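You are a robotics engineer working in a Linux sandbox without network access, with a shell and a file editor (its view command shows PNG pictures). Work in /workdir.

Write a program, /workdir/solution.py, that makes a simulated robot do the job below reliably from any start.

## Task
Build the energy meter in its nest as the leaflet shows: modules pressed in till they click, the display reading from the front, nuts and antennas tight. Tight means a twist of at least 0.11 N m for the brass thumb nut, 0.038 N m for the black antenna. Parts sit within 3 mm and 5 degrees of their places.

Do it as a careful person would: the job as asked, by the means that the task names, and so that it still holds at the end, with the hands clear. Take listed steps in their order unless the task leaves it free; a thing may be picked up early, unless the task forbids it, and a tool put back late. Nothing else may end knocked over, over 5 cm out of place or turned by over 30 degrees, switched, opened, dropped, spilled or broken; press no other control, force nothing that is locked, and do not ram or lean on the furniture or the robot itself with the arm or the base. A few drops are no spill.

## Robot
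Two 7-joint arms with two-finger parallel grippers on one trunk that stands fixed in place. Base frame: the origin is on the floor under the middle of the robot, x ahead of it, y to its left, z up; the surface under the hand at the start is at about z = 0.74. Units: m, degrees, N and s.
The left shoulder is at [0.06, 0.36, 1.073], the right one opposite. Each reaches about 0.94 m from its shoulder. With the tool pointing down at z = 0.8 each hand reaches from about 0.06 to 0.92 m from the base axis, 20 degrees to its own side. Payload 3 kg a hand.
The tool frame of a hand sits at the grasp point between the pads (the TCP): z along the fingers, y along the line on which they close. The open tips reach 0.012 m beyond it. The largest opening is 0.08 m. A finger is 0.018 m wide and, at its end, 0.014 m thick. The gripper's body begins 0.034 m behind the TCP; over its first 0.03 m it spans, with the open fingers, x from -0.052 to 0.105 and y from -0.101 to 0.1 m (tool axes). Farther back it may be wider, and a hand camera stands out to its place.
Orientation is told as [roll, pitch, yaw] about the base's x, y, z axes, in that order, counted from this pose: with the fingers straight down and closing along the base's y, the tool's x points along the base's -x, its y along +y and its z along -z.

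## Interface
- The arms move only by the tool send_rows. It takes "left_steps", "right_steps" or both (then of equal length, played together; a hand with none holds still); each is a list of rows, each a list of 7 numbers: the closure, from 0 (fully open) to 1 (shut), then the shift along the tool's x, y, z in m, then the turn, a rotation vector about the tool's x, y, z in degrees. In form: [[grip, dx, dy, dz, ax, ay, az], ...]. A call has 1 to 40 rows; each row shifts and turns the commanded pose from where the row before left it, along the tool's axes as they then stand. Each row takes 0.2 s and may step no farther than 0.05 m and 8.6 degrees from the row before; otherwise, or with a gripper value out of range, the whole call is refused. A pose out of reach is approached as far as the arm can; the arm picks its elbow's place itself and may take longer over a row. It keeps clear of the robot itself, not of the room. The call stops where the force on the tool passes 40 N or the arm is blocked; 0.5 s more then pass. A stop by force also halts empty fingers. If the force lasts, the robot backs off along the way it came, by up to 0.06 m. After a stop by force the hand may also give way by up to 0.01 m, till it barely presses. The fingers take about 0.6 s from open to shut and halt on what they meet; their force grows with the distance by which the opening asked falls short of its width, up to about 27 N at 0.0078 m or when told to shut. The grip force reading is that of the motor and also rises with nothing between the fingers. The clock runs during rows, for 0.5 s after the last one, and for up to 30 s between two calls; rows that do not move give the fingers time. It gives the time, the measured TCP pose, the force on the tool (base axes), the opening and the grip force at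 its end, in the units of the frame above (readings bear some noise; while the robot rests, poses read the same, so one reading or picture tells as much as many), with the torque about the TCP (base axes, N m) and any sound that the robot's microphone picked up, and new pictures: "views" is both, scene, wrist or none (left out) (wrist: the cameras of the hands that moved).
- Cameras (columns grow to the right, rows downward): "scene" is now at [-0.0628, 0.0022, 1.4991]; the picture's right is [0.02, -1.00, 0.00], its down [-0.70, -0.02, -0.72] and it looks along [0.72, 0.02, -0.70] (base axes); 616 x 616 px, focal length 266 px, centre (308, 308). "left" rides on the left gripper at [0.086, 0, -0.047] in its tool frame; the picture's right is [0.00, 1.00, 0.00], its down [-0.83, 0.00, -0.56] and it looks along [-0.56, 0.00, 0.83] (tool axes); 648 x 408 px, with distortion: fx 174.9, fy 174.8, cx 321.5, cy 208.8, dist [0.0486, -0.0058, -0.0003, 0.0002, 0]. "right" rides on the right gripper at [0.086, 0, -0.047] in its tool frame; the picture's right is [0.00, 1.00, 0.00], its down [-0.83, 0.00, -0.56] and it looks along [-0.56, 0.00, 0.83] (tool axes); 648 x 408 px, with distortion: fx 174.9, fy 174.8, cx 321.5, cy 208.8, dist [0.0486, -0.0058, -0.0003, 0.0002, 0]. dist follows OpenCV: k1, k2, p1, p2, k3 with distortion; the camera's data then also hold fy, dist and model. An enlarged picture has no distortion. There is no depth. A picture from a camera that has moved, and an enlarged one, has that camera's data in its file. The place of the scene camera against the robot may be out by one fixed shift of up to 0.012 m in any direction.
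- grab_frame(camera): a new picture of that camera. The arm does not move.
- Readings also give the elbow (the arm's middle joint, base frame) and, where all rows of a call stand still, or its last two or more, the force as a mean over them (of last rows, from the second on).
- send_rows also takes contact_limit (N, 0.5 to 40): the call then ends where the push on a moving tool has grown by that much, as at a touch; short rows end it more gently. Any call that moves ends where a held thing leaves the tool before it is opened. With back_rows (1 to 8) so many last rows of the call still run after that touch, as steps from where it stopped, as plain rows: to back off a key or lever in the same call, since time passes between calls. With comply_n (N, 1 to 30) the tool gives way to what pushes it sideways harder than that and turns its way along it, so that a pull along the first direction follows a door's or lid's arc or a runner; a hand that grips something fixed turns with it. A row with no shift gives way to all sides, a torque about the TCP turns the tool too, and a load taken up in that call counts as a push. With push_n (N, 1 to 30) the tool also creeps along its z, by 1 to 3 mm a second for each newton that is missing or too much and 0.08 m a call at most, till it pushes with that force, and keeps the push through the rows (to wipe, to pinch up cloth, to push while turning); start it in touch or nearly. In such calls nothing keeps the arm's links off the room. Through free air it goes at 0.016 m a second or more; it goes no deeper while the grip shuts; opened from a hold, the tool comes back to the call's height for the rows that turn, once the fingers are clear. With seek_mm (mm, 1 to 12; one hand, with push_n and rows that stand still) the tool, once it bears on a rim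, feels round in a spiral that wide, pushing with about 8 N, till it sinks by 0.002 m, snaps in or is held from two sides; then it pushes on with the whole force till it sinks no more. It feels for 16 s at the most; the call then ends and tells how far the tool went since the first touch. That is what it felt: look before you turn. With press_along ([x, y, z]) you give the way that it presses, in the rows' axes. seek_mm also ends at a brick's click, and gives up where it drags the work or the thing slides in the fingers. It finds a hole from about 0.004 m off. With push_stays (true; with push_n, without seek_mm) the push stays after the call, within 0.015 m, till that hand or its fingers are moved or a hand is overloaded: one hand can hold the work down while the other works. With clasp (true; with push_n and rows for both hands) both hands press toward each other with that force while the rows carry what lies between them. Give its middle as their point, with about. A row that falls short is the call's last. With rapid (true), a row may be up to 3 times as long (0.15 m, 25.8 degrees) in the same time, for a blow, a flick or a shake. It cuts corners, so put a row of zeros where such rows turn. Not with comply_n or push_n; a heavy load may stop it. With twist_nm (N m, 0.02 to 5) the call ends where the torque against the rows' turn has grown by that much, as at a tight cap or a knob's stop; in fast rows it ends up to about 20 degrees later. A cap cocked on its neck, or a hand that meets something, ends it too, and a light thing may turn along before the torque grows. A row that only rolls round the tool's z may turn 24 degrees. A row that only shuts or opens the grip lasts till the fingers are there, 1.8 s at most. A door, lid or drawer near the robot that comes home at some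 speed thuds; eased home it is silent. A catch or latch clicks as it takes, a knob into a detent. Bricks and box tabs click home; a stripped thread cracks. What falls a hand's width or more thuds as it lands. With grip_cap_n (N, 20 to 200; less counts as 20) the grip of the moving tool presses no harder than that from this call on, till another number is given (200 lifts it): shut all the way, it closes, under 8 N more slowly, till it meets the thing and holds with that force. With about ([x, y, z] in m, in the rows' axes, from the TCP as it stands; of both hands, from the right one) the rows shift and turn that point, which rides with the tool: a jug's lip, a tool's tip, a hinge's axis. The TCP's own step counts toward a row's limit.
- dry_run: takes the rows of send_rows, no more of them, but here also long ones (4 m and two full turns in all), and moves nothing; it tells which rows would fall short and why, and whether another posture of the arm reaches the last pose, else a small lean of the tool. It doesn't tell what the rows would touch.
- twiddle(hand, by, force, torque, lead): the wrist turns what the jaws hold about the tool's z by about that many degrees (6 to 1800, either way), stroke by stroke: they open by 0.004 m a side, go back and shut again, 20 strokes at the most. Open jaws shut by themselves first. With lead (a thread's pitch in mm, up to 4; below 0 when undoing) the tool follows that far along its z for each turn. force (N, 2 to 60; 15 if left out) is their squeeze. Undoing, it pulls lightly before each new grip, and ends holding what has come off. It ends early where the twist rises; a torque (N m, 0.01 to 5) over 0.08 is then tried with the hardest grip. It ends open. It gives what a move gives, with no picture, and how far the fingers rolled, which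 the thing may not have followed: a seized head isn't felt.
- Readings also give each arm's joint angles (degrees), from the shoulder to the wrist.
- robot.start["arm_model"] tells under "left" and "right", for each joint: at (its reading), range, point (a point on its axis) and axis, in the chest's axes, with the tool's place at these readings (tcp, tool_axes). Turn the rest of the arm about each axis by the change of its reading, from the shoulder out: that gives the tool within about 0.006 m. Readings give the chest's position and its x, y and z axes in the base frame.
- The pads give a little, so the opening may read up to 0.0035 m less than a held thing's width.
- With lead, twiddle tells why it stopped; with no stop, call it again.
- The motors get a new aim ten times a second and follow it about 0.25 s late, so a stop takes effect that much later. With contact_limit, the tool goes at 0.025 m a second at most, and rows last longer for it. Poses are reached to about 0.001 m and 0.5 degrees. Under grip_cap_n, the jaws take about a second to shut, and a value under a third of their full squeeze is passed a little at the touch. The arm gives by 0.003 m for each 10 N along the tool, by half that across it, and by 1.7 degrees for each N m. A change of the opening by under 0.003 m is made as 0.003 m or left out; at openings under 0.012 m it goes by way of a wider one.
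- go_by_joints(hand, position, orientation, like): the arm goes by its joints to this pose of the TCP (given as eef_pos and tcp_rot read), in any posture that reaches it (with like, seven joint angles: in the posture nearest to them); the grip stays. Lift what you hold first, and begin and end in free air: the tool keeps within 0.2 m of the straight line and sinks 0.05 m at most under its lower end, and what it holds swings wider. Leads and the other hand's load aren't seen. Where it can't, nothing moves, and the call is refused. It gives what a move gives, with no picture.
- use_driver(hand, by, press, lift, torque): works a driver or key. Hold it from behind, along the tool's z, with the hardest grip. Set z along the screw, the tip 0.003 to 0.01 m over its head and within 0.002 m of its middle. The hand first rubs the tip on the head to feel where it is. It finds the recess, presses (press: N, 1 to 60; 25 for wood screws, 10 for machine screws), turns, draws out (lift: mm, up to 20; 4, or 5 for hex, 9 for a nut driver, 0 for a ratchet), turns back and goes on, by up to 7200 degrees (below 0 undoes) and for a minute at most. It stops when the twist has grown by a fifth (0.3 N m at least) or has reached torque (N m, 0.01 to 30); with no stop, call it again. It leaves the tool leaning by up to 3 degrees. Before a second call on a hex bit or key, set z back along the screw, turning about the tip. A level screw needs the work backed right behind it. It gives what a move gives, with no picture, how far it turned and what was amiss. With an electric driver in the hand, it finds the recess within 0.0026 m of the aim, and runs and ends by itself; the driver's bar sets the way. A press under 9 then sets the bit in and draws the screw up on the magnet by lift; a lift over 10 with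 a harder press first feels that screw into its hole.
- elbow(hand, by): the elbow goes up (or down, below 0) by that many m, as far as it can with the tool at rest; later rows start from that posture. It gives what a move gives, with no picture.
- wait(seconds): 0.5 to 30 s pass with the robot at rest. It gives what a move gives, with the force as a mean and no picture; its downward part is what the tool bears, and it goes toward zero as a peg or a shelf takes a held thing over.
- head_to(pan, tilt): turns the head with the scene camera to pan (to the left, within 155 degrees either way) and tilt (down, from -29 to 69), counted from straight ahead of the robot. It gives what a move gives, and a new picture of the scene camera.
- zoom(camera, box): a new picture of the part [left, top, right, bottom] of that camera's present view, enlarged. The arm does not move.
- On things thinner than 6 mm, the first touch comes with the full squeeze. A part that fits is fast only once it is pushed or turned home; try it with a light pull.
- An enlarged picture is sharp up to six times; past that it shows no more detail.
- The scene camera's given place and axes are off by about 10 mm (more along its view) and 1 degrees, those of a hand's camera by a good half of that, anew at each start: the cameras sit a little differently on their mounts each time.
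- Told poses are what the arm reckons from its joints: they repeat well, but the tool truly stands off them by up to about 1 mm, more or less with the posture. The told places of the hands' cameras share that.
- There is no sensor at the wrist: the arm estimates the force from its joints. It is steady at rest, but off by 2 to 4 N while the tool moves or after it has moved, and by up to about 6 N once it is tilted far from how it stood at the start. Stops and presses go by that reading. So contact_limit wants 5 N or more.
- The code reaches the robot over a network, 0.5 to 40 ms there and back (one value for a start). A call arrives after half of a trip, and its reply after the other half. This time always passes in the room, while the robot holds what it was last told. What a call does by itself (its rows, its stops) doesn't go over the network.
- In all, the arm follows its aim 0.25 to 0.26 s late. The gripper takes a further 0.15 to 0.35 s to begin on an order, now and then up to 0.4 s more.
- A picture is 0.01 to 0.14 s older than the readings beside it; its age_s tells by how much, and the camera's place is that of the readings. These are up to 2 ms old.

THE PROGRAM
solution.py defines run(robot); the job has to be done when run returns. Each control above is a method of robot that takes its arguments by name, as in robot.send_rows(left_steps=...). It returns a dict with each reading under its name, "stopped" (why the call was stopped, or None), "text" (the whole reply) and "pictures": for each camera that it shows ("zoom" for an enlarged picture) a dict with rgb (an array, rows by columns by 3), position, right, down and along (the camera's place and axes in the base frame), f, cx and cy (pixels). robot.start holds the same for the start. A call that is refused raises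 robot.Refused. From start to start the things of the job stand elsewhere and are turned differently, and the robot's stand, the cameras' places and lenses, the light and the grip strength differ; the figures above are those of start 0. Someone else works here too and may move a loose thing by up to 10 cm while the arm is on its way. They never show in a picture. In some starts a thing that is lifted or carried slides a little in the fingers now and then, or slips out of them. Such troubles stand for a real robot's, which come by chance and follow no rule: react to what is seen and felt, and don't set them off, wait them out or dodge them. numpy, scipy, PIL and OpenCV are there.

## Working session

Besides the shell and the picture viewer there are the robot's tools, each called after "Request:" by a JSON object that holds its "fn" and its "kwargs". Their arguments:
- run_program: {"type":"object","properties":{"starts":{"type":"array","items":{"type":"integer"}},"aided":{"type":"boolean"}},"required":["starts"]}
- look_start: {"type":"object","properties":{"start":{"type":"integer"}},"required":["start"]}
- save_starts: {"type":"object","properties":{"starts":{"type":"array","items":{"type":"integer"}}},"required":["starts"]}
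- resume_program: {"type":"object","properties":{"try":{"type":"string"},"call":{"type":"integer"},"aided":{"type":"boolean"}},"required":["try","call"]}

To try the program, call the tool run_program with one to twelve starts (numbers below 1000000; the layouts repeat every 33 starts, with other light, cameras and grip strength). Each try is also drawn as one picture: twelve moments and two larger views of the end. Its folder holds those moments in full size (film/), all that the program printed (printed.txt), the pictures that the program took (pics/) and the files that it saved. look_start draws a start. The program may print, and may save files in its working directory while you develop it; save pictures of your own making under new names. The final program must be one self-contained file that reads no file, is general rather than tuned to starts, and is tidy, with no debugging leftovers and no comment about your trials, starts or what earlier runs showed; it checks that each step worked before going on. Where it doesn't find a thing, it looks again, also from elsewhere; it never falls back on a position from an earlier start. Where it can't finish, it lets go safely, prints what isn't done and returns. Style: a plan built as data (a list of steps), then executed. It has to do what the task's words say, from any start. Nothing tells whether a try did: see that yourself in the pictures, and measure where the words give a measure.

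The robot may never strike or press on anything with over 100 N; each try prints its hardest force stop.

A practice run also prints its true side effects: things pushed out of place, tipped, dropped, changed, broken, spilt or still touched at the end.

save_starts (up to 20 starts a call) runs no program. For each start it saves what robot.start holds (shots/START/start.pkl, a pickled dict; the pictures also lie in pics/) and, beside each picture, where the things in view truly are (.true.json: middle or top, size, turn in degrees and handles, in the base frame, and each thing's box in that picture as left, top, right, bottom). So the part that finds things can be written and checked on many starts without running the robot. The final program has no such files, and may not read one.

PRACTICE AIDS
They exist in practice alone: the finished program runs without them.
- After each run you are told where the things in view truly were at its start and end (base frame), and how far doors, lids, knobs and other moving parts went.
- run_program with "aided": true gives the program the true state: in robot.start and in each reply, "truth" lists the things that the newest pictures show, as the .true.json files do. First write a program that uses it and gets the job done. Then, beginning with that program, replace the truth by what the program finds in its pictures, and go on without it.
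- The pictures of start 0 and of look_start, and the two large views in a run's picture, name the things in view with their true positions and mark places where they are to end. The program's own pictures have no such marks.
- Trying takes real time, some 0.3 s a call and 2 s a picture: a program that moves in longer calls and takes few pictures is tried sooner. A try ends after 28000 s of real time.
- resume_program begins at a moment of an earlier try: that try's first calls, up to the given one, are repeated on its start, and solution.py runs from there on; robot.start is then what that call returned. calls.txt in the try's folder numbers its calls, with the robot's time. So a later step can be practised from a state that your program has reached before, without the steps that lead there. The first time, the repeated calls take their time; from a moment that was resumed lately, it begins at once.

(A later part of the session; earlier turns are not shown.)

Request:
{"fn": "run_program", "kwargs": {"starts": [0,4,5,7,1,2,6,8], "aided": true}}

```text
start 0: the program ran to its end; ended at 1201 s after 337 calls; force stops 0; side effects: none; picture: runs/022_start0/film.png
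truly, at the start (base frame, m): green power board middle [0.735, 0.22, 0.765], turned -90.0 degrees; purple logic board middle [0.599, 0.212, 0.76], turned 33.0 degrees; white meter cover middle [0.505, 0.0, 0.753], turned 59.0 degrees; cream spacer middle [0.473, -0.211, 0.752], turned -94.0 degrees; cream spacer middle [0.835, -0.285, 0.752], turned 55.0 degrees; cream spacer middle [0.674, -0.352, 0.76], turned -150.0 degrees; cream spacer middle [0.714, -0.331, 0.76], turned -146.0 degrees; black supply module middle [0.747, -0.175, 0.756], turned -90.0 degrees; blue transformer middle [0.781, 0.034, 0.755], turned 16.0 degrees; blue transformer middle [0.545, -0.375, 0.749], turned -119.0 degrees; blue transformer middle [0.635, -0.286, 0.755], turned 115.0 degrees; display module middle [0.674, -0.176, 0.754], turned -54.0 degrees; brown radio module middle [0.68, -0.265, 0.754], turned -90.0 degrees; brass thumb nut middle [0.56, -0.165, 0.754], turned -90.0 degrees; brass thumb nut middle [0.56, -0.217, 0.754], turned -90.0 degrees; brass thumb nut middle [0.56, -0.269, 0.754], turned -90.0 degrees
truly, at the end (base frame, m): green power board middle [0.735, 0.22, 0.765], turned -90.0 degrees; purple logic board middle [0.644, -0.009, 0.768], turned -90.0 degrees; white meter cover middle [0.504, -0.001, 0.753], turned 59.0 degrees; cream spacer middle [0.473, -0.211, 0.752], turned -94.0 degrees; cream spacer middle [0.835, -0.285, 0.752], turned 55.0 degrees; cream spacer middle [0.674, -0.352, 0.76], turned -150.0 degrees; cream spacer middle [0.714, -0.331, 0.76], turned -146.0 degrees; black supply module middle [0.747, -0.175, 0.756], turned -90.0 degrees; blue transformer middle [0.78, 0.034, 0.755], turned 16.0 degrees; blue transformer middle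 [0.545, -0.375, 0.749], turned -119.0 degrees; blue transformer middle [0.635, -0.286, 0.755], turned 115.0 degrees; display module middle [0.674, -0.176, 0.754], turned -54.0 degrees; brown radio module middle [0.68, -0.265, 0.754], turned -90.0 degrees; brass thumb nut middle [0.666, 0.071, 0.814], turned -20.0 degrees; brass thumb nut middle [0.56, -0.217, 0.754], turned -90.0 degrees; brass thumb nut middle [0.56, -0.269, 0.754], turned -90.0 degrees

start 4: the program ran to its end; ended at 206 s after 127 calls; force stops 0; side effects: none; picture: runs/022_start4/film.png
truly, at the start (base frame, m): green power board middle [0.604, 0.259, 0.762], turned -2.0 degrees; purple logic board middle [0.583, 0.338, 0.76], turned 1.0 degrees; white meter cover middle [0.47, 0.156, 0.753], turned -172.0 degrees; cream spacer middle [0.626, -0.25, 0.76], turned -156.0 degrees; cream spacer middle [0.806, -0.098, 0.752], turned -169.0 degrees; cream spacer middle [0.838, -0.164, 0.752], turned -152.0 degrees; cream spacer middle [0.816, -0.213, 0.752], turned -63.0 degrees; black supply module middle [0.726, -0.084, 0.756], turned 176.0 degrees; blue transformer middle [0.734, -0.233, 0.755], turned -107.0 degrees; blue transformer middle [0.612, -0.089, 0.755], turned 61.0 degrees; blue transformer middle [0.877, -0.163, 0.747], turned -9.0 degrees; display module middle [0.68, -0.095, 0.754], turned -90.0 degrees; brown radio module middle [0.68, -0.165, 0.754], turned -90.0 degrees; brass thumb nut middle [0.56, -0.065, 0.754], turned -90.0 degrees; brass thumb nut middle [0.56, -0.117, 0.754], turned -90.0 degrees; brass thumb nut middle [0.56, -0.169, 0.754], turned -90.0 degrees
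truly, at the end (base frame, m): green power board middle [0.604, 0.259, 0.762], turned -2.0 degrees; purple logic board middle [0.583, 0.338, 0.76], turned 1.0 degrees; white meter cover middle [0.47, 0.156, 0.753], turned -172.0 degrees; cream spacer middle [0.626, -0.25, 0.76], turned -156.0 degrees; cream spacer middle [0.806, -0.098, 0.752], turned -169.0 degrees; cream spacer middle [0.838, -0.164, 0.752], turned -152.0 degrees; cream spacer middle [0.816, -0.213, 0.752], turned -63.0 degrees; black supply module middle [0.726, -0.084, 0.756], turned 176.0 degrees; blue transformer middle [0.734, -0.233, 0.755], turned -107.0 degrees; blue transformer middle [0.612, -0.089, 0.755], turned 62.0 degrees; blue transformer middle [0.877, -0.163, 0.747], turned -9.0 degrees; display module middle [0.68, -0.095, 0.754], turned -90.0 degrees; brown radio module middle [0.68, -0.165, 0.754], turned -90.0 degrees; brass thumb nut middle [0.56, -0.065, 0.754], turned -90.0 degrees; brass thumb nut middle [0.56, -0.117, 0.754], turned -90.0 degrees; brass thumb nut middle [0.56, -0.169, 0.754], turned -90.0 degrees
lay power board: no hand gets at the power board
lay power board: no hand gets at the power board
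lay power board: no hand gets at the power board
lay power board: no hand gets at the power board
lay power board: no hand gets at the power board
lay power board: no hand gets at the power board
lay power board: no hand gets at the power board

start 5: the program ran to its end; ended at 1063 s after 620 calls; force stops 0; side effects: none; picture: runs/022_start5/film.png
truly, at the start (base frame, m): green power board middle [0.735, 0.27, 0.765], turned -90.0 degrees; purple logic board middle [0.647, 0.27, 0.763], turned -90.0 degrees; white meter cover middle [0.469, 0.239, 0.753], turned 38.0 degrees; cream spacer middle [0.76, -0.044, 0.76], turned -87.0 degrees; cream spacer middle [0.737, -0.214, 0.76], turned -91.0 degrees; cream spacer middle [0.741, -0.171, 0.76], turned 127.0 degrees; cream spacer middle [0.65, -0.238, 0.76], turned -96.0 degrees; black supply module middle [0.748, -0.106, 0.756], turned 9.0 degrees; blue transformer middle [0.797, -0.043, 0.751], turned 0.0 degrees; blue transformer middle [0.872, -0.229, 0.747], turned 85.0 degrees; blue transformer middle [0.8, -0.127, 0.747], turned 172.0 degrees; display module middle [0.68, -0.145, 0.754], turned -90.0 degrees; brown radio module middle [0.68, -0.215, 0.754], turned -90.0 degrees; brass thumb nut middle [0.56, -0.115, 0.754], turned -90.0 degrees; brass thumb nut middle [0.56, -0.167, 0.754], turned -90.0 degrees; brass thumb nut middle [0.56, -0.219, 0.754], turned -90.0 degrees
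truly, at the end (base frame, m): green power board middle [0.645, 0.04, 0.77], turned -90.0 degrees; purple logic board middle [0.646, 0.039, 0.794], turned -90.0 degrees; white meter cover middle [0.469, 0.239, 0.753], turned 38.0 degrees; cream spacer middle [0.666, 0.119, 0.776], turned -71.0 degrees; cream spacer middle [0.667, -0.011, 0.776], turned -120.0 degrees; cream spacer middle [0.625, 0.12, 0.776], turned 22.0 degrees; cream spacer middle [0.624, -0.011, 0.776], turned -119.0 degrees; black supply module middle [0.645, 0.094, 0.772], turned -90.0 degrees; blue transformer middle [0.645, 0.062, 0.773], turned -90.0 degrees; blue transformer middle [0.645, 0.014, 0.773], turned 91.0 degrees; blue transformer middle [0.645, 0.038, 0.773], turned -90.0 degrees; display module middle [0.646, 0.087, 0.796], turned -90.0 degrees; brown radio module middle [0.646, 0.017, 0.796], turned -90.0 degrees; brass thumb nut middle [0.56, -0.115, 0.754], turned -90.0 degrees; brass thumb nut middle [0.56, -0.167, 0.754], turned -90.0 degrees; brass thumb nut middle [0.56, -0.219, 0.754], turned -90.0 degrees
lay spacer: the spacer is not where it was seen
lay spacer: the right arm was stopped: stopped in row 13 (right hand): the held thing left the tool; the commanded pose is now the measured one
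lay cover: no hand gets at the cover
lay cover: no hand gets at the cover
lay cover: no hand gets at the cover
lay cover: no hand gets at the cover
lay cover: no hand gets at the cover
lay cover: no hand gets at the cover
lay cover: no hand gets at the cover

start 7: the program ran to its end; ended at 796 s after 393 calls; force stops 0; side effects: none; picture: runs/022_start7/film.png
truly, at the start (base frame, m): green power board middle [0.69, 0.391, 0.765], turned 94.0 degrees; purple logic board middle [0.532, 0.425, 0.754], turned -54.0 degrees; white meter cover middle [0.447, 0.15, 0.749], turned 107.0 degrees; cream spacer middle [0.813, -0.221, 0.752], turned 69.0 degrees; cream spacer middle [0.417, -0.105, 0.752], turned 68.0 degrees; cream spacer middle [0.416, -0.023, 0.752], turned 77.0 degrees; cream spacer middle [0.781, -0.204, 0.76], turned 143.0 degrees; black supply module middle [0.747, -0.025, 0.756], turned -90.0 degrees; blue transformer middle [0.536, -0.217, 0.753], turned -90.0 degrees; blue transformer middle [0.758, 0.014, 0.755], turned -105.0 degrees; blue transformer middle [0.85, -0.114, 0.747], turned 60.0 degrees; display module middle [0.68, -0.045, 0.754], turned -90.0 degrees; brown radio module middle [0.68, -0.115, 0.754], turned -90.0 degrees; brass thumb nut middle [0.56, -0.015, 0.754], turned -90.0 degrees; brass thumb nut middle [0.574, -0.07, 0.754], turned -72.0 degrees; brass thumb nut middle [0.56, -0.119, 0.754], turned -90.0 degrees
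truly, at the end (base frame, m): green power board middle [0.646, 0.139, 0.77], turned -90.0 degrees; purple logic board middle [0.532, 0.425, 0.754], turned -54.0 degrees; white meter cover middle [0.447, 0.15, 0.749], turned 107.0 degrees; cream spacer middle [0.813, -0.221, 0.752], turned 69.0 degrees; cream spacer middle [0.417, -0.105, 0.752], turned 68.0 degrees; cream spacer middle [0.416, -0.023, 0.752], turned 77.0 degrees; cream spacer middle [0.781, -0.204, 0.76], turned 143.0 degrees; black supply module middle [0.646, 0.193, 0.772], turned -90.0 degrees; blue transformer middle [0.536, -0.217, 0.752], turned -90.0 degrees; blue transformer middle [0.646, 0.161, 0.773], turned 90.0 degrees; blue transformer middle [0.85, -0.114, 0.747], turned 60.0 degrees; display module middle [0.68, -0.045, 0.754], turned -90.0 degrees; brown radio module middle [0.68, -0.115, 0.754], turned -90.0 degrees; brass thumb nut middle [0.56, -0.015, 0.754], turned -90.0 degrees; brass thumb nut middle [0.574, -0.07, 0.754], turned -72.0 degrees; brass thumb nut middle [0.56, -0.119, 0.754], turned -90.0 degrees
press transformer: the right arm fell short
press transformer: the fingers missed the transformer
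press transformer: the fingers missed the transformer
press transformer: the fingers missed the transformer
press transformer: the fingers missed the transformer
press transformer: the fingers missed the transformer
press transformer: the fingers missed the transformer

start 1: the program ran to its end; ended at 495 s after 269 calls; force stops 0; side effects: none; picture: runs/022_start1/film.png
truly, at the start (base frame, m): green power board middle [0.499, 0.175, 0.754], turned -142.0 degrees; purple logic board middle [0.569, 0.392, 0.759], turned -27.0 degrees; white meter cover middle [0.446, 0.001, 0.749], turned 99.0 degrees; cream spacer middle [0.8, 0.104, 0.752], turned 51.0 degrees; cream spacer middle [0.674, -0.17, 0.76], turned 63.0 degrees; cream spacer middle [0.448, -0.11, 0.752], turned -143.0 degrees; cream spacer middle [0.637, -0.057, 0.76], turned -17.0 degrees; black supply module middle [0.747, -0.025, 0.756], turned -90.0 degrees; blue transformer middle [0.771, 0.067, 0.755], turned -98.0 degrees; blue transformer middle [0.754, -0.166, 0.755], turned -105.0 degrees; blue transformer middle [0.855, -0.148, 0.747], turned 61.0 degrees; display module middle [0.678, -0.033, 0.754], turned 81.0 degrees; brown radio module middle [0.68, -0.115, 0.754], turned -90.0 degrees; brass thumb nut middle [0.56, -0.015, 0.754], turned -90.0 degrees; brass thumb nut middle [0.547, -0.052, 0.754], turned 65.0 degrees; brass thumb nut middle [0.56, -0.119, 0.754], turned -90.0 degrees
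truly, at the end (base frame, m): green power board middle [0.646, 0.139, 0.77], turned -90.0 degrees; purple logic board middle [0.569, 0.392, 0.759], turned -27.0 degrees; white meter cover middle [0.446, 0.001, 0.749], turned 99.0 degrees; cream spacer middle [0.8, 0.104, 0.752], turned 51.0 degrees; cream spacer middle [0.674, -0.17, 0.76], turned 63.0 degrees; cream spacer middle [0.448, -0.11, 0.752], turned -143.0 degrees; cream spacer middle [0.637, -0.057, 0.76], turned -17.0 degrees; black supply module middle [0.646, 0.193, 0.772], turned -90.0 degrees; blue transformer middle [0.646, 0.161, 0.773], turned -90.0 degrees; blue transformer middle [0.319, -0.101, 0.747], turned -120.0 degrees; blue transformer middle [0.855, -0.148, 0.747], turned 61.0 degrees; display module middle [0.678, -0.033, 0.754], turned 81.0 degrees; brown radio module middle [0.68, -0.115, 0.754], turned -90.0 degrees; brass thumb nut middle [0.56, -0.015, 0.754], turned -90.0 degrees; brass thumb nut middle [0.547, -0.052, 0.754], turned 65.0 degrees; brass thumb nut middle [0.56, -0.119, 0.754], turned -90.0 degrees
press transformer: the left arm fell short
press transformer: the left arm fell short
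press transformer: the left arm fell short
press transformer: the left arm fell short
press transformer: the left arm fell short
press transformer: the left arm fell short
press transformer: the left arm fell short
withdraw: the left arm fell short
withdraw: the left arm fell short
withdraw: the left arm fell short

start 2: the program ran to its end; ended at 1247 s after 689 calls; force stops 0; side effects: none; picture: runs/022_start2/film.png
truly, at the start (base frame, m): green power board middle [0.785, 0.22, 0.765], turned -90.0 degrees; purple logic board middle [0.604, 0.245, 0.754], turned -32.0 degrees; white meter cover middle [0.544, 0.042, 0.753], turned 46.0 degrees; cream spacer middle [0.429, -0.258, 0.752], turned 32.0 degrees; cream spacer middle [0.716, -0.301, 0.76], turned -115.0 degrees; cream spacer middle [0.654, -0.176, 0.76], turned 89.0 degrees; cream spacer middle [0.862, -0.291, 0.752], turned 99.0 degrees; black supply module middle [0.797, -0.175, 0.756], turned -90.0 degrees; blue transformer middle [0.65, -0.308, 0.755], turned -56.0 degrees; blue transformer middle [0.622, -0.375, 0.747], turned -49.0 degrees; blue transformer middle [0.684, -0.353, 0.755], turned -96.0 degrees; display module middle [0.73, -0.195, 0.754], turned -90.0 degrees; brown radio module middle [0.747, -0.257, 0.754], turned 115.0 degrees; brass thumb nut middle [0.61, -0.165, 0.754], turned -90.0 degrees; brass thumb nut middle [0.61, -0.217, 0.754], turned -90.0 degrees; brass thumb nut middle [0.61, -0.269, 0.754], turned -90.0 degrees
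truly, at the end (base frame, m): green power board middle [0.693, -0.011, 0.77], turned -90.0 degrees; purple logic board middle [0.604, 0.245, 0.754], turned -32.0 degrees; white meter cover middle [0.543, 0.042, 0.753], turned 46.0 degrees; cream spacer middle [0.429, -0.258, 0.752], turned 32.0 degrees; cream spacer middle [0.716, -0.301, 0.76], turned -115.0 degrees; cream spacer middle [0.715, 0.069, 0.776], turned 105.0 degrees; cream spacer middle [0.862, -0.291, 0.752], turned 99.0 degrees; black supply module middle [0.693, 0.043, 0.772], turned -90.0 degrees; blue transformer middle [0.693, 0.011, 0.773], turned 90.0 degrees; blue transformer middle [0.693, -0.037, 0.773], turned 90.0 degrees; blue transformer middle [0.693, -0.013, 0.773], turned 90.0 degrees; display module middle [0.73, -0.195, 0.754], turned -90.0 degrees; brown radio module middle [0.747, -0.257, 0.754], turned 115.0 degrees; brass thumb nut middle [0.61, -0.165, 0.754], turned -90.0 degrees; brass thumb nut middle [0.61, -0.217, 0.754], turned -90.0 degrees; brass thumb nut middle [0.609, -0.269, 0.754], turned -90.0 degrees
lay spacer: the spacer is not seen in its place
lay spacer: the spacer is not where it was seen
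lay spacer: the spacer is not where it was seen
lay spacer: the spacer has been moved
lay spacer: the spacer has been moved
lay spacer: the spacer is not where it was seen
lay spacer: the spacer is not where it was seen

start 6: the program ran to its end; ended at 795 s after 444 calls; force stops 0; side effects: none; picture: runs/022_start6/film.png
truly, at the start (base frame, m): green power board middle [0.573, 0.306, 0.756], turned 47.0 degrees; purple logic board middle [0.785, 0.281, 0.763], turned -115.0 degrees; white meter cover middle [0.563, 0.023, 0.753], turned 113.0 degrees; cream spacer middle [0.505, -0.123, 0.752], turned 164.0 degrees; cream spacer middle [0.438, -0.272, 0.752], turned 174.0 degrees; cream spacer middle [0.846, 0.033, 0.752], turned 38.0 degrees; cream spacer middle [0.867, -0.263, 0.752], turned -29.0 degrees; black supply module middle [0.797, -0.125, 0.756], turned -90.0 degrees; blue transformer middle [0.797, -0.09, 0.755], turned 166.0 degrees; blue transformer middle [0.701, -0.191, 0.755], turned 1.0 degrees; blue transformer middle [0.827, -0.045, 0.755], turned 17.0 degrees; display module middle [0.73, -0.145, 0.754], turned -90.0 degrees; brown radio module middle [0.743, -0.203, 0.754], turned -52.0 degrees; brass thumb nut middle [0.61, -0.115, 0.754], turned -90.0 degrees; brass thumb nut middle [0.63, -0.173, 0.754], turned -171.0 degrees; brass thumb nut middle [0.61, -0.219, 0.754], turned -90.0 degrees
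truly, at the end (base frame, m): green power board middle [0.694, 0.039, 0.77], turned -90.0 degrees; purple logic board middle [0.785, 0.281, 0.763], turned -115.0 degrees; white meter cover middle [0.563, 0.023, 0.753], turned 113.0 degrees; cream spacer middle [0.673, 0.119, 0.776], turned 134.0 degrees; cream spacer middle [0.438, -0.272, 0.752], turned 174.0 degrees; cream spacer middle [0.716, 0.12, 0.776], turned -173.0 degrees; cream spacer middle [0.867, -0.263, 0.752], turned -29.0 degrees; black supply module middle [0.694, 0.093, 0.772], turned -90.0 degrees; blue transformer middle [0.694, 0.037, 0.773], turned -90.0 degrees; blue transformer middle [0.694, 0.013, 0.773], turned 90.0 degrees; blue transformer middle [0.694, 0.061, 0.773], turned 90.0 degrees; display module middle [0.73, -0.145, 0.754], turned -90.0 degrees; brown radio module middle [0.743, -0.203, 0.754], turned -52.0 degrees; brass thumb nut middle [0.61, -0.115, 0.754], turned -90.0 degrees; brass thumb nut middle [0.63, -0.173, 0.754], turned -171.0 degrees; brass thumb nut middle [0.61, -0.219, 0.754], turned -90.0 degrees
lay spacer: the spacer is not where it was seen
lay spacer: no hand gets at the spacer
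lay spacer: no hand gets at the spacer
lay spacer: no hand gets at the spacer
lay spacer: no hand gets at the spacer
lay spacer: no hand gets at the spacer
lay spacer: no hand gets at the spacer
lay spacer: no hand gets at the spacer

start 8: the program ran to its end; ended at 1373 s after 784 calls; force stops 0; side effects: none; picture: runs/022_start8/film.png
truly, at the start (base frame, m): green power board middle [0.735, 0.27, 0.765], turned -90.0 degrees; purple logic board middle [0.642, 0.33, 0.761], turned 93.0 degrees; white meter cover middle [0.555, 0.068, 0.757], turned -90.0 degrees; cream spacer middle [0.692, -0.277, 0.76], turned -169.0 degrees; cream spacer middle [0.631, -0.328, 0.752], turned 49.0 degrees; cream spacer middle [0.779, -0.271, 0.76], turned 65.0 degrees; cream spacer middle [0.769, -0.322, 0.746], turned 179.0 degrees; black supply module middle [0.747, -0.125, 0.756], turned -90.0 degrees; blue transformer middle [0.597, -0.248, 0.755], turned 126.0 degrees; blue transformer middle [0.45, -0.277, 0.747], turned 75.0 degrees; blue transformer middle [0.806, -0.087, 0.749], turned -31.0 degrees; display module middle [0.68, -0.145, 0.754], turned -90.0 degrees; brown radio module middle [0.68, -0.215, 0.754], turned -90.0 degrees; brass thumb nut middle [0.568, -0.097, 0.754], turned 128.0 degrees; brass thumb nut middle [0.56, -0.167, 0.754], turned -90.0 degrees; brass thumb nut middle [0.56, -0.219, 0.754], turned -90.0 degrees
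truly, at the end (base frame, m): green power board middle [0.644, 0.042, 0.77], turned -90.0 degrees; purple logic board middle [0.645, 0.042, 0.794], turned -90.0 degrees; white meter cover middle [0.645, 0.057, 0.798], turned -90.0 degrees; cream spacer middle [0.667, 0.121, 0.775], turned -67.0 degrees; cream spacer middle [0.666, -0.009, 0.775], turned -122.0 degrees; cream spacer middle [0.623, 0.12, 0.775], turned 97.0 degrees; cream spacer middle [0.624, -0.009, 0.775], turned -114.0 degrees; black supply module middle [0.644, 0.096, 0.772], turned -90.0 degrees; blue transformer middle [0.644, 0.04, 0.773], turned -90.0 degrees; blue transformer middle [0.644, 0.016, 0.773], turned -90.0 degrees; blue transformer middle [0.644, 0.064, 0.773], turned -90.0 degrees; display module middle [0.645, 0.09, 0.796], turned -90.0 degrees; brown radio module middle [0.645, 0.02, 0.796], turned -90.0 degrees; brass thumb nut middle [0.568, -0.097, 0.754], turned 128.0 degrees; brass thumb nut middle [0.56, -0.167, 0.754], turned -90.0 degrees; brass thumb nut middle [0.56, -0.219, 0.754], turned -90.0 degrees
press transformer: the right arm was stopped: stopped in row 17 (right hand): the held thing left the tool; the commanded pose is now the measured one
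press transformer: the right arm was stopped: stopped in row 11 (right hand): the held thing left the tool; the commanded pose is now the measured one
lay spacer: the spacer is not seen in its place
lay spacer: the spacer is not where it was seen
lay spacer: the spacer has been moved
lay logic board: the logic board has turned in the fingers
```

```bash
cd /workdir/dev; cat /tmp/ps.txt | cut -c1-170 | head -32; grep -v "elbow\|  mark\|detect" ../runs/022_start0/log.txt | sed -n '3,17p' | cut -c1-220; grep "EXP\|twiddle\|seek\|home\|STEP\|SNAP\|!!\|count_in" ../runs/022_start0/log.txt | sed "s/'hand': //; s/'force': 15, //; s/the twist at the wrist rose to the torque asked for/TQ/" | tail -n +7 | cut -c1-250
```

```text
USER       PID %CPU %MEM    VSZ   RSS TTY      STAT START   TIME COMMAND
root      5321  0.2  0.0      0     0 ?        I    21:04   0:03 [kdamond.0]
root         1  0.2  0.5  75752 20840 ?        S<Ll 15:23   0:53 /process_api --firecracker-init --addr 0.0.0.0:2024 --max-ws-buffer-size 32768 --block-local-connections 
               total        used        free      shared  buff/cache   available
Mem:            3984        1685        2169          13         354        2299
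Swap:              0           0           0
USER       PID %CPU %MEM    VSZ   RSS TTY      STAT START   TIME COMMAND
root      5321  0.3  0.0      0     0 ?        I    21:04   0:05 [kdamond.0]
root         1  0.2  0.4  74564 20220 ?        S<Ll 15:23   0:55 /process_api --firecracker-init --addr 0.0.0.0:2024 --max-ws-buffer-size 32768 --block-local-connections 
               total        used        free      shared  buff/cache   available
Mem:            3984        1310        2539          13         360        2674
Swap:              0           0           0
USER       PID %CPU %MEM    VSZ   RSS TTY      STAT START   TIME COMMAND
agent     6024  100  0.1   7112  4204 ?        R    21:37   0:00 ps aux --sort=-%cpu
   7    9s   fit calibrate None 0.99 [ 2.3 -7.5  3.6] y-0.2 t0.3 moved [ 2.34 -7.47  3.65] [-0.04  0.33 -0.21]
  15   20s   fit calibrate None 1.00 [ 3.5 -3.  11.1] y0.2 t0.1 moved [ 3.45 -2.96 11.09] [0.08 0.03 0.17]
  18   33s   mat [635.3  -8.3 754.5] y0.2 t0.6
  21   41s   fit find_nest NEST 0.79 [644.6 -10.7 756.2] y-90.1 t0.0 moved [-0.03 -0.02 -0.13] [0.   0.   0.06]
  21   42s   nest [644.6 -10.7 756.2] y-90.1 t0.0 -90.09 tool [ 635.1   18.3 1020. ] [-89.8   0.1   0. ]
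  24   45s   fit find_nest NEST 0.98 [644.4 -11.1 754.8] y-90.1 t0.1 moved [-0.01  0.03 -0.12] [-0.08  0.02 -0.  ]
  24   45s   nest [644.4 -11.1 754.8] y-90.1 t0.1 -90.06 tool [644.4 -76.1 947.6] [-90.1   0.1   0. ]
  27   49s   fit find_nest NEST 0.97 [644.6 -10.6 756.7] y-90.1 t0.2 moved [0.05 0.11 0.35] [ 0.15 -0.07  0.01]
  27   49s   nest [644.6 -10.6 756.7] y-90.1 t0.2 -90.07 tool [644.6  40.7 905.7] [-90.1   0.1   0. ]
  30   54s   fit find_nest NEST 0.89 [644.3 -10.6 756.1] y-90.1 t0.3 moved [-0.1  -0.02  0.1 ] [0.07 0.28 0.13]
  30   54s   nest [644.3 -10.6 756.1] y-90.1 t0.3 -90.05 tool [593.  -10.5 905.7] [-0.   0.   0.1]
  30   54s   lsq [ 0.06 -0.    0.09 -0.29 -0.13 -0.16 -0.06] [-0.02 -0.72 -3.12 -0.4   0.39  0.    0.19  0.66  1.67  0.72 -0.1  -0.05 -0.17  0.04  0.1   0.08  1.39  0.04]
  30   54s   trued [644.3 -10.9 739.1] y-0.1 t0.0 -0.15
  35   67s   fit find_nest NEST 0.84 [645.2 -10.4 756.8] y-89.9 t0.1 moved [-0.   -0.06  0.49] [-0.14 -0.01 -0.  ]
  35   67s   nest [645.2 -10.4 756.8] y-89.9 t0.1 -89.92 tool [644.2  54.1 947.4] [89.8  0.1 -0.1]
  89  432s SNAP 3 call 89 rss 490 cpu 63
 112  488s   home [644.5  -0.8 777.4] [-89.9  -0.1  -0.1]
 121  514s   count_in logic board 0.47 [644.2 -11.3 763.1] y-90.5 t0.1 moved [-0.43 -1.15  0.24]
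 121  514s SNAP a call 121 rss 496 cpu 68
 138  553s   home [661.8 -89.  836.2] [-90.3   0.2  -0.1]
 140  617s    . send_rows {'push_n': 8, 'seek_mm': 2} [660.6 -90.2 838.9] F [4.8, 1.2, 6.9] gap 10.1 the left tool went since the first touch: [-0.0014, -0.001, -0.0006]
 145  630s   EXP start screw antenna 2.8317000526042193 []
 146  745s    . twiddle {'left', 'by': 800, 'torque': 0.053, 'lead': 0.7} [660.8 -89.4 841.3] F [-1.1, -1.2, 0.2] gap 18.2 fingers rolled: 571.0|strokes: 10
 150  750s   EXP 0.053 571.0 False 571.0 None []
 151  840s    . twiddle {'left', 'by': 800, 'torque': 0.053, 'lead': 0.7} [661.7 -89.6 837.3] F [-0.3, 0.8, -1.5] gap 18.2 fingers rolled: 486.0|strokes: 8|stopped: TQ
 155  844s   EXP 0.053 486.0 True 1057.0 None []
 156  861s    . twiddle {'left', 'by': 800, 'torque': 0.053, 'lead': 0.7} [660.9 -90.2 837.9] F [1.7, 1.3, 0.3] gap 18.2 fingers rolled: 2.0|strokes: 2|stopped: TQ
 160  864s   EXP 0.053 2.0 True 1059.0 None []
 161  880s    . twiddle {'left', 'by': 200, 'torque': 0.053, 'lead': 0.7} [660.1 -90.4 837.4] F [0.6, -0.3, 1.8] gap 18.2 fingers rolled: 1.0|strokes: 2|stopped: TQ
 165  885s   EXP 0.053 1.0 True 1060.0 None []
 166  904s    . twiddle {'left', 'by': 200, 'torque': 0.053, 'lead': 0.7} [660.3 -89.2 837. ] F [-1.2, 0.4, -1.2] gap 18.2 fingers rolled: 1.0|strokes: 2|stopped: TQ
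 170  907s   EXP 0.053 1.0 True 1061.0 None []
 171  926s    . twiddle {'left', 'by': 200, 'torque': 0.07, 'lead': 0.7} [660.9 -90.  837.2] F [-0.6, 0.6, 0.4] gap 18.2 fingers rolled: 2.0|strokes: 2|stopped: TQ
 175  930s   EXP 0.07 2.0 True 1063.0 None []
 176  948s    . twiddle {'left', 'by': 200, 'torque': 0.09, 'lead': 0.7} [660.2 -90.2 837.3] F [1.1, 0.1, 0.7] gap 18.2 fingers rolled: 2.0|strokes: 2|stopped: TQ
 180  951s   EXP 0.09 2.0 True 1065.0 None []
 181  976s    . twiddle {'left', 'by': 200, 'torque': 0.12, 'lead': 0.7} [660.2 -90.6 837.3] F [0.6, 0.6, -0.4] gap 18.2 fingers rolled: 39.0|strokes: 2|stopped: TQ
 185  980s   EXP 0.12 39.0 True 1104.0 None []
 186 1015s    . twiddle {'left', 'by': 200, 'torque': 0.16, 'lead': 0.7} [659.6 -90.5 837.2] F [0.5, 0.9, 0.4] gap 18.2 fingers rolled: 200.0|strokes: 3
 190 1017s   EXP 0.16 200.0 False 1304.0 None []
 191 1053s    . twiddle {'left', 'by': 200, 'torque': 0.22, 'lead': 0.7} [661.2 -88.8 836.1] F [-0.2, -0.8, 1.0] gap 17.4 fingers rolled: 200.0|strokes: 2
 195 1057s   EXP 0.22 200.0 False 1504.0 None []
 196 1083s    . twiddle {'left', 'by': 200, 'torque': 0.3, 'lead': 0.7} [660.3 -89.5 836.9] F [0.0, -0.6, -0.2] gap 18.2 fingers rolled: 200.0|strokes: 2
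 200 1086s   EXP 0.3 200.0 False 1704.0 None []
 201 1112s    . twiddle {'left', 'by': 200, 'torque': 0.45, 'lead': 0.7} [660.9 -90.2 835.7] F [0.0, 0.3, 0.4] gap 18.2 fingers rolled: 200.0|strokes: 2
 205 1116s   EXP 0.45 200.0 False 1904.0 None []
 208 1119s   count_in antenna 0.60 [661.  -89.5 804.7] y-0.0 t0.0 moved [-1.62 -1.35  0.89]
 208 1119s SNAP b call 208 rss 496 cpu 70
 225 1156s   home [664.8  68.9 821.9] [-0.4 -0.3  0.1]
 227 1207s    . send_rows {'push_n': 8, 'seek_mm': 2} [664.3  69.3 825.1] F [4.9, -1.2, 5.5] gap 16.2 the left tool went since the first touch: [-0.0006, 0.0, -0.0011]
 232 1220s   EXP start screw thumb nut 3.49734605362039 [([0.665, 0.071, 0.819], -23.0, 0)]
 233 1310s    . twiddle {'left', 'by': 800, 'torque': 0.154, 'lead': 0.8} [665.   69.6 826. ] F [0.7, -0.5, -0.1] gap 26.3 fingers rolled: 800.0|strokes: 6
 237 1314s   EXP 0.154 800.0 False 800.0 None [([0.665, 0.07, 0.817], -103.0, 0)]
 238 1391s    . twiddle {'left', 'by': 800, 'torque': 0.154, 'lead': 0.8} [665.   68.7 824.1] F [-0.7, -0.5, -0.6] gap 26.3 fingers rolled: 800.0|strokes: 6
 242 1396s   EXP 0.154 800.0 False 1600.0 None [([0.665, 0.07, 0.815], 176.0, 0)]
 243 1464s    . twiddle {'left', 'by': 800, 'torque': 0.154, 'lead': 0.8} [664.9  68.7 821.2] F [1.5, -0.6, 0.4] gap 26.6 fingers rolled: 560.0|strokes: 5|stopped: TQ
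 247 1468s   EXP 0.154 560.0 True 2160.0 None [([0.665, 0.07, 0.814], -20.0, 0)]
 248 1509s    . twiddle {'left', 'by': 800, 'torque': 0.154, 'lead': 0.8} [665.9  69.2 821.8] F [-0.9, -0.3, -0.1] gap 26.3 fingers rolled: 187.0|strokes: 4|stopped: TQ
 252 1512s   EXP 0.154 187.0 True 2347.0 None [([0.666, 0.07, 0.814], -21.0, 0)]
 253 1574s    . twiddle {'left', 'by': 800, 'torque': 0.154, 'lead': 0.8} [665.7  69.7 821.3] F [2.4, -0.3, -0.4] gap 27.2 fingers rolled: 176.0|strokes: 5|stopped: TQ
 257 1578s   EXP 0.154 176.0 True 2523.0 None [([0.666, 0.07, 0.814], -20.0, 0)]
 258 1596s    . twiddle {'left', 'by': 800, 'torque': 0.154, 'lead': 0.8} [665.1  68.6 820.9] F [-0.2, -0.6, 0.2] gap 26.3 fingers rolled: 2.0|strokes: 2|stopped: TQ
 262 1599s   EXP 0.154 2.0 True 2525.0 None [([0.665, 0.071, 0.814], -20.0, 0)]
 263 1638s    . twiddle {'left', 'by': 200, 'torque': 0.154, 'lead': 0.8} [665.4  69.9 820.6] F [0.2, 0.1, 0.1] gap 26.6 fingers rolled: 200.0|strokes: 4
 267 1641s   EXP 0.154 200.0 False 2725.0 None [([0.665, 0.07, 0.814], -20.0, 0)]
 268 1697s    . twiddle {'left', 'by': 200, 'torque': 0.154, 'lead': 0.8} [665.9  68.4 821.2] F [0.9, 0.5, 0.9] gap 28.3 fingers rolled: 157.0|strokes: 6|stopped: TQ
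 272 1700s   EXP 0.154 157.0 True 2882.0 None [([0.666, 0.07, 0.814], -21.0, 0)]
 273 1728s    . twiddle {'left', 'by': 200, 'torque': 0.2, 'lead': 0.8} [665.5  70.5 821.1] F [0.2, -0.8, 0.5] gap 27.4 fingers rolled: 200.0|strokes: 3
 277 1731s   EXP 0.2 200.0 False 3082.0 None [([0.665, 0.07, 0.814], -20.0, 0)]
 278 1765s    . twiddle {'left', 'by': 200, 'torque': 0.25, 'lead': 0.8} [665.9  69.1 821. ] F [0.3, -1.3, -0.2] gap 28.3 fingers rolled: 200.0|strokes: 3
 282 1768s   EXP 0.25 200.0 False 3282.0 None [([0.666, 0.07, 0.814], -20.0, 0)]
 283 1797s    . twiddle {'left', 'by': 200, 'torque': 0.3, 'lead': 0.8} [665.5  69.6 821.2] F [0.2, 0.2, -0.1] gap 26.6 fingers rolled: 200.0|strokes: 3
 287 1801s   EXP 0.3 200.0 False 3482.0 None [([0.666, 0.07, 0.814], -20.0, 0)]
 288 1828s    . twiddle {'left', 'by': 200, 'torque': 0.4, 'lead': 0.8} [664.9  69.  821.3] F [-0.2, -0.4, -0.5] gap 27.7 fingers rolled: 200.0|strokes: 3
 292 1831s   EXP 0.4 200.0 False 3682.0 None [([0.666, 0.07, 0.814], -21.0, 0)]
 293 1859s    . twiddle {'left', 'by': 200, 'torque': 0.5, 'lead': 0.8} [666.1  69.5 820.7] F [1.2, -1.0, -0.2] gap 27.2 fingers rolled: 200.0|strokes: 2
 297 1863s   EXP 0.5 200.0 False 3882.0 None [([0.666, 0.07, 0.814], -20.0, 0)]
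 298 1891s    . twiddle {'left', 'by': 200, 'torque': 0.7, 'lead': 0.8} [665.   69.9 821. ] F [0.4, -0.8, 0.4] gap 28.0 fingers rolled: 200.0|strokes: 2
 302 1895s   EXP 0.7 200.0 False 4082.0 None [([0.666, 0.07, 0.814], -20.0, 0)]
 305 1898s   count_in thumb nut 0.74 [665.6  69.4 813. ] y60.0 t0.0 moved [-0.09 -0.47  0.06]
 305 1898s SNAP c call 305 rss 496 cpu 71
 322 1932s   home [626.1 -89.1 835.6] [-30.    0.2   0. ]
 324 1976s    . send_rows {'push_n': 8, 'seek_mm': 2} [624.2 -87.9 838.5] F [-0.1, -2.2, 5.7] gap 10.1 the left tool went since the first touch: [-0.0013, 0.0012, -0.0006]
 329 2087s    . twiddle {'left', 'by': 900, 'torque': 0.0532, 'lead': 0.7} [624.6 -87.9 837.7] F [0.9, 0.0, -0.1] gap 18.2 fingers rolled: 900.0|strokes: 6
 331 2132s    . twiddle {'left', 'by': 900, 'torque': 0.0532, 'lead': 0.7} [624.3 -87.5 836.7] F [0.0, 0.8, -0.2] gap 18.2 fingers rolled: 172.0|strokes: 3|stopped: TQ
 333 2152s    . twiddle {'left', 'by': 900, 'torque': 0.0532, 'lead': 0.7} [623.2 -88.1 836.5] F [0.4, -0.4, 0.2] gap 18.2 fingers rolled: 3.0|strokes: 2|stopped: TQ
 336 2155s   count_in antenna 0.65 [624.7 -87.  805. ] y30.0 t0.0 moved [-1.89  1.16  1.23]
```

```bash
cd /workdir/dev; ls; wc -l src/*
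```

```text
all.sh
ba.py
ba0.pkl
ba2.py
ba_tmp.pkl
base0.py
build.sh
calls.py
d_all.py
d_cal.py
d_collect.py
d_el.py
d_exp.py
d_first.py
d_mix.py
d_reach.py
d_res.py
dv.py
ed.py
ef.py
fq.pkl
geo.py
jn.py
lay.py
lg
lib.py
m1.py
m2.py
m3.py
m4.py
m5.py
m6.py
m7.py
m8.py
mont.py
ov.py
p
rec.py
res.sh
smoke.py
src
st.py
t_aside.py
t_bias.py
t_cal2.py
t_close.py
t_col.py
t_flip.py
t_free.py
t_hold.py
t_loc.py
t_locb.py
t_mark.py
t_mk.py
t_plan.py
t_ref.py
t_survey.py
t_sz.py
t_sz2.py
t_time.py
t_truth.py
  105 src/10_frames.py
   52 src/15_solids.py
  249 src/20_pictures.py
  245 src/30_arm.py
  168 src/40_parts.py
   64 src/45_bench.py
  242 src/50_finding.py
  169 src/60_planning.py
  261 src/70_workplace.py
  332 src/80_job.py
 1887 total
```

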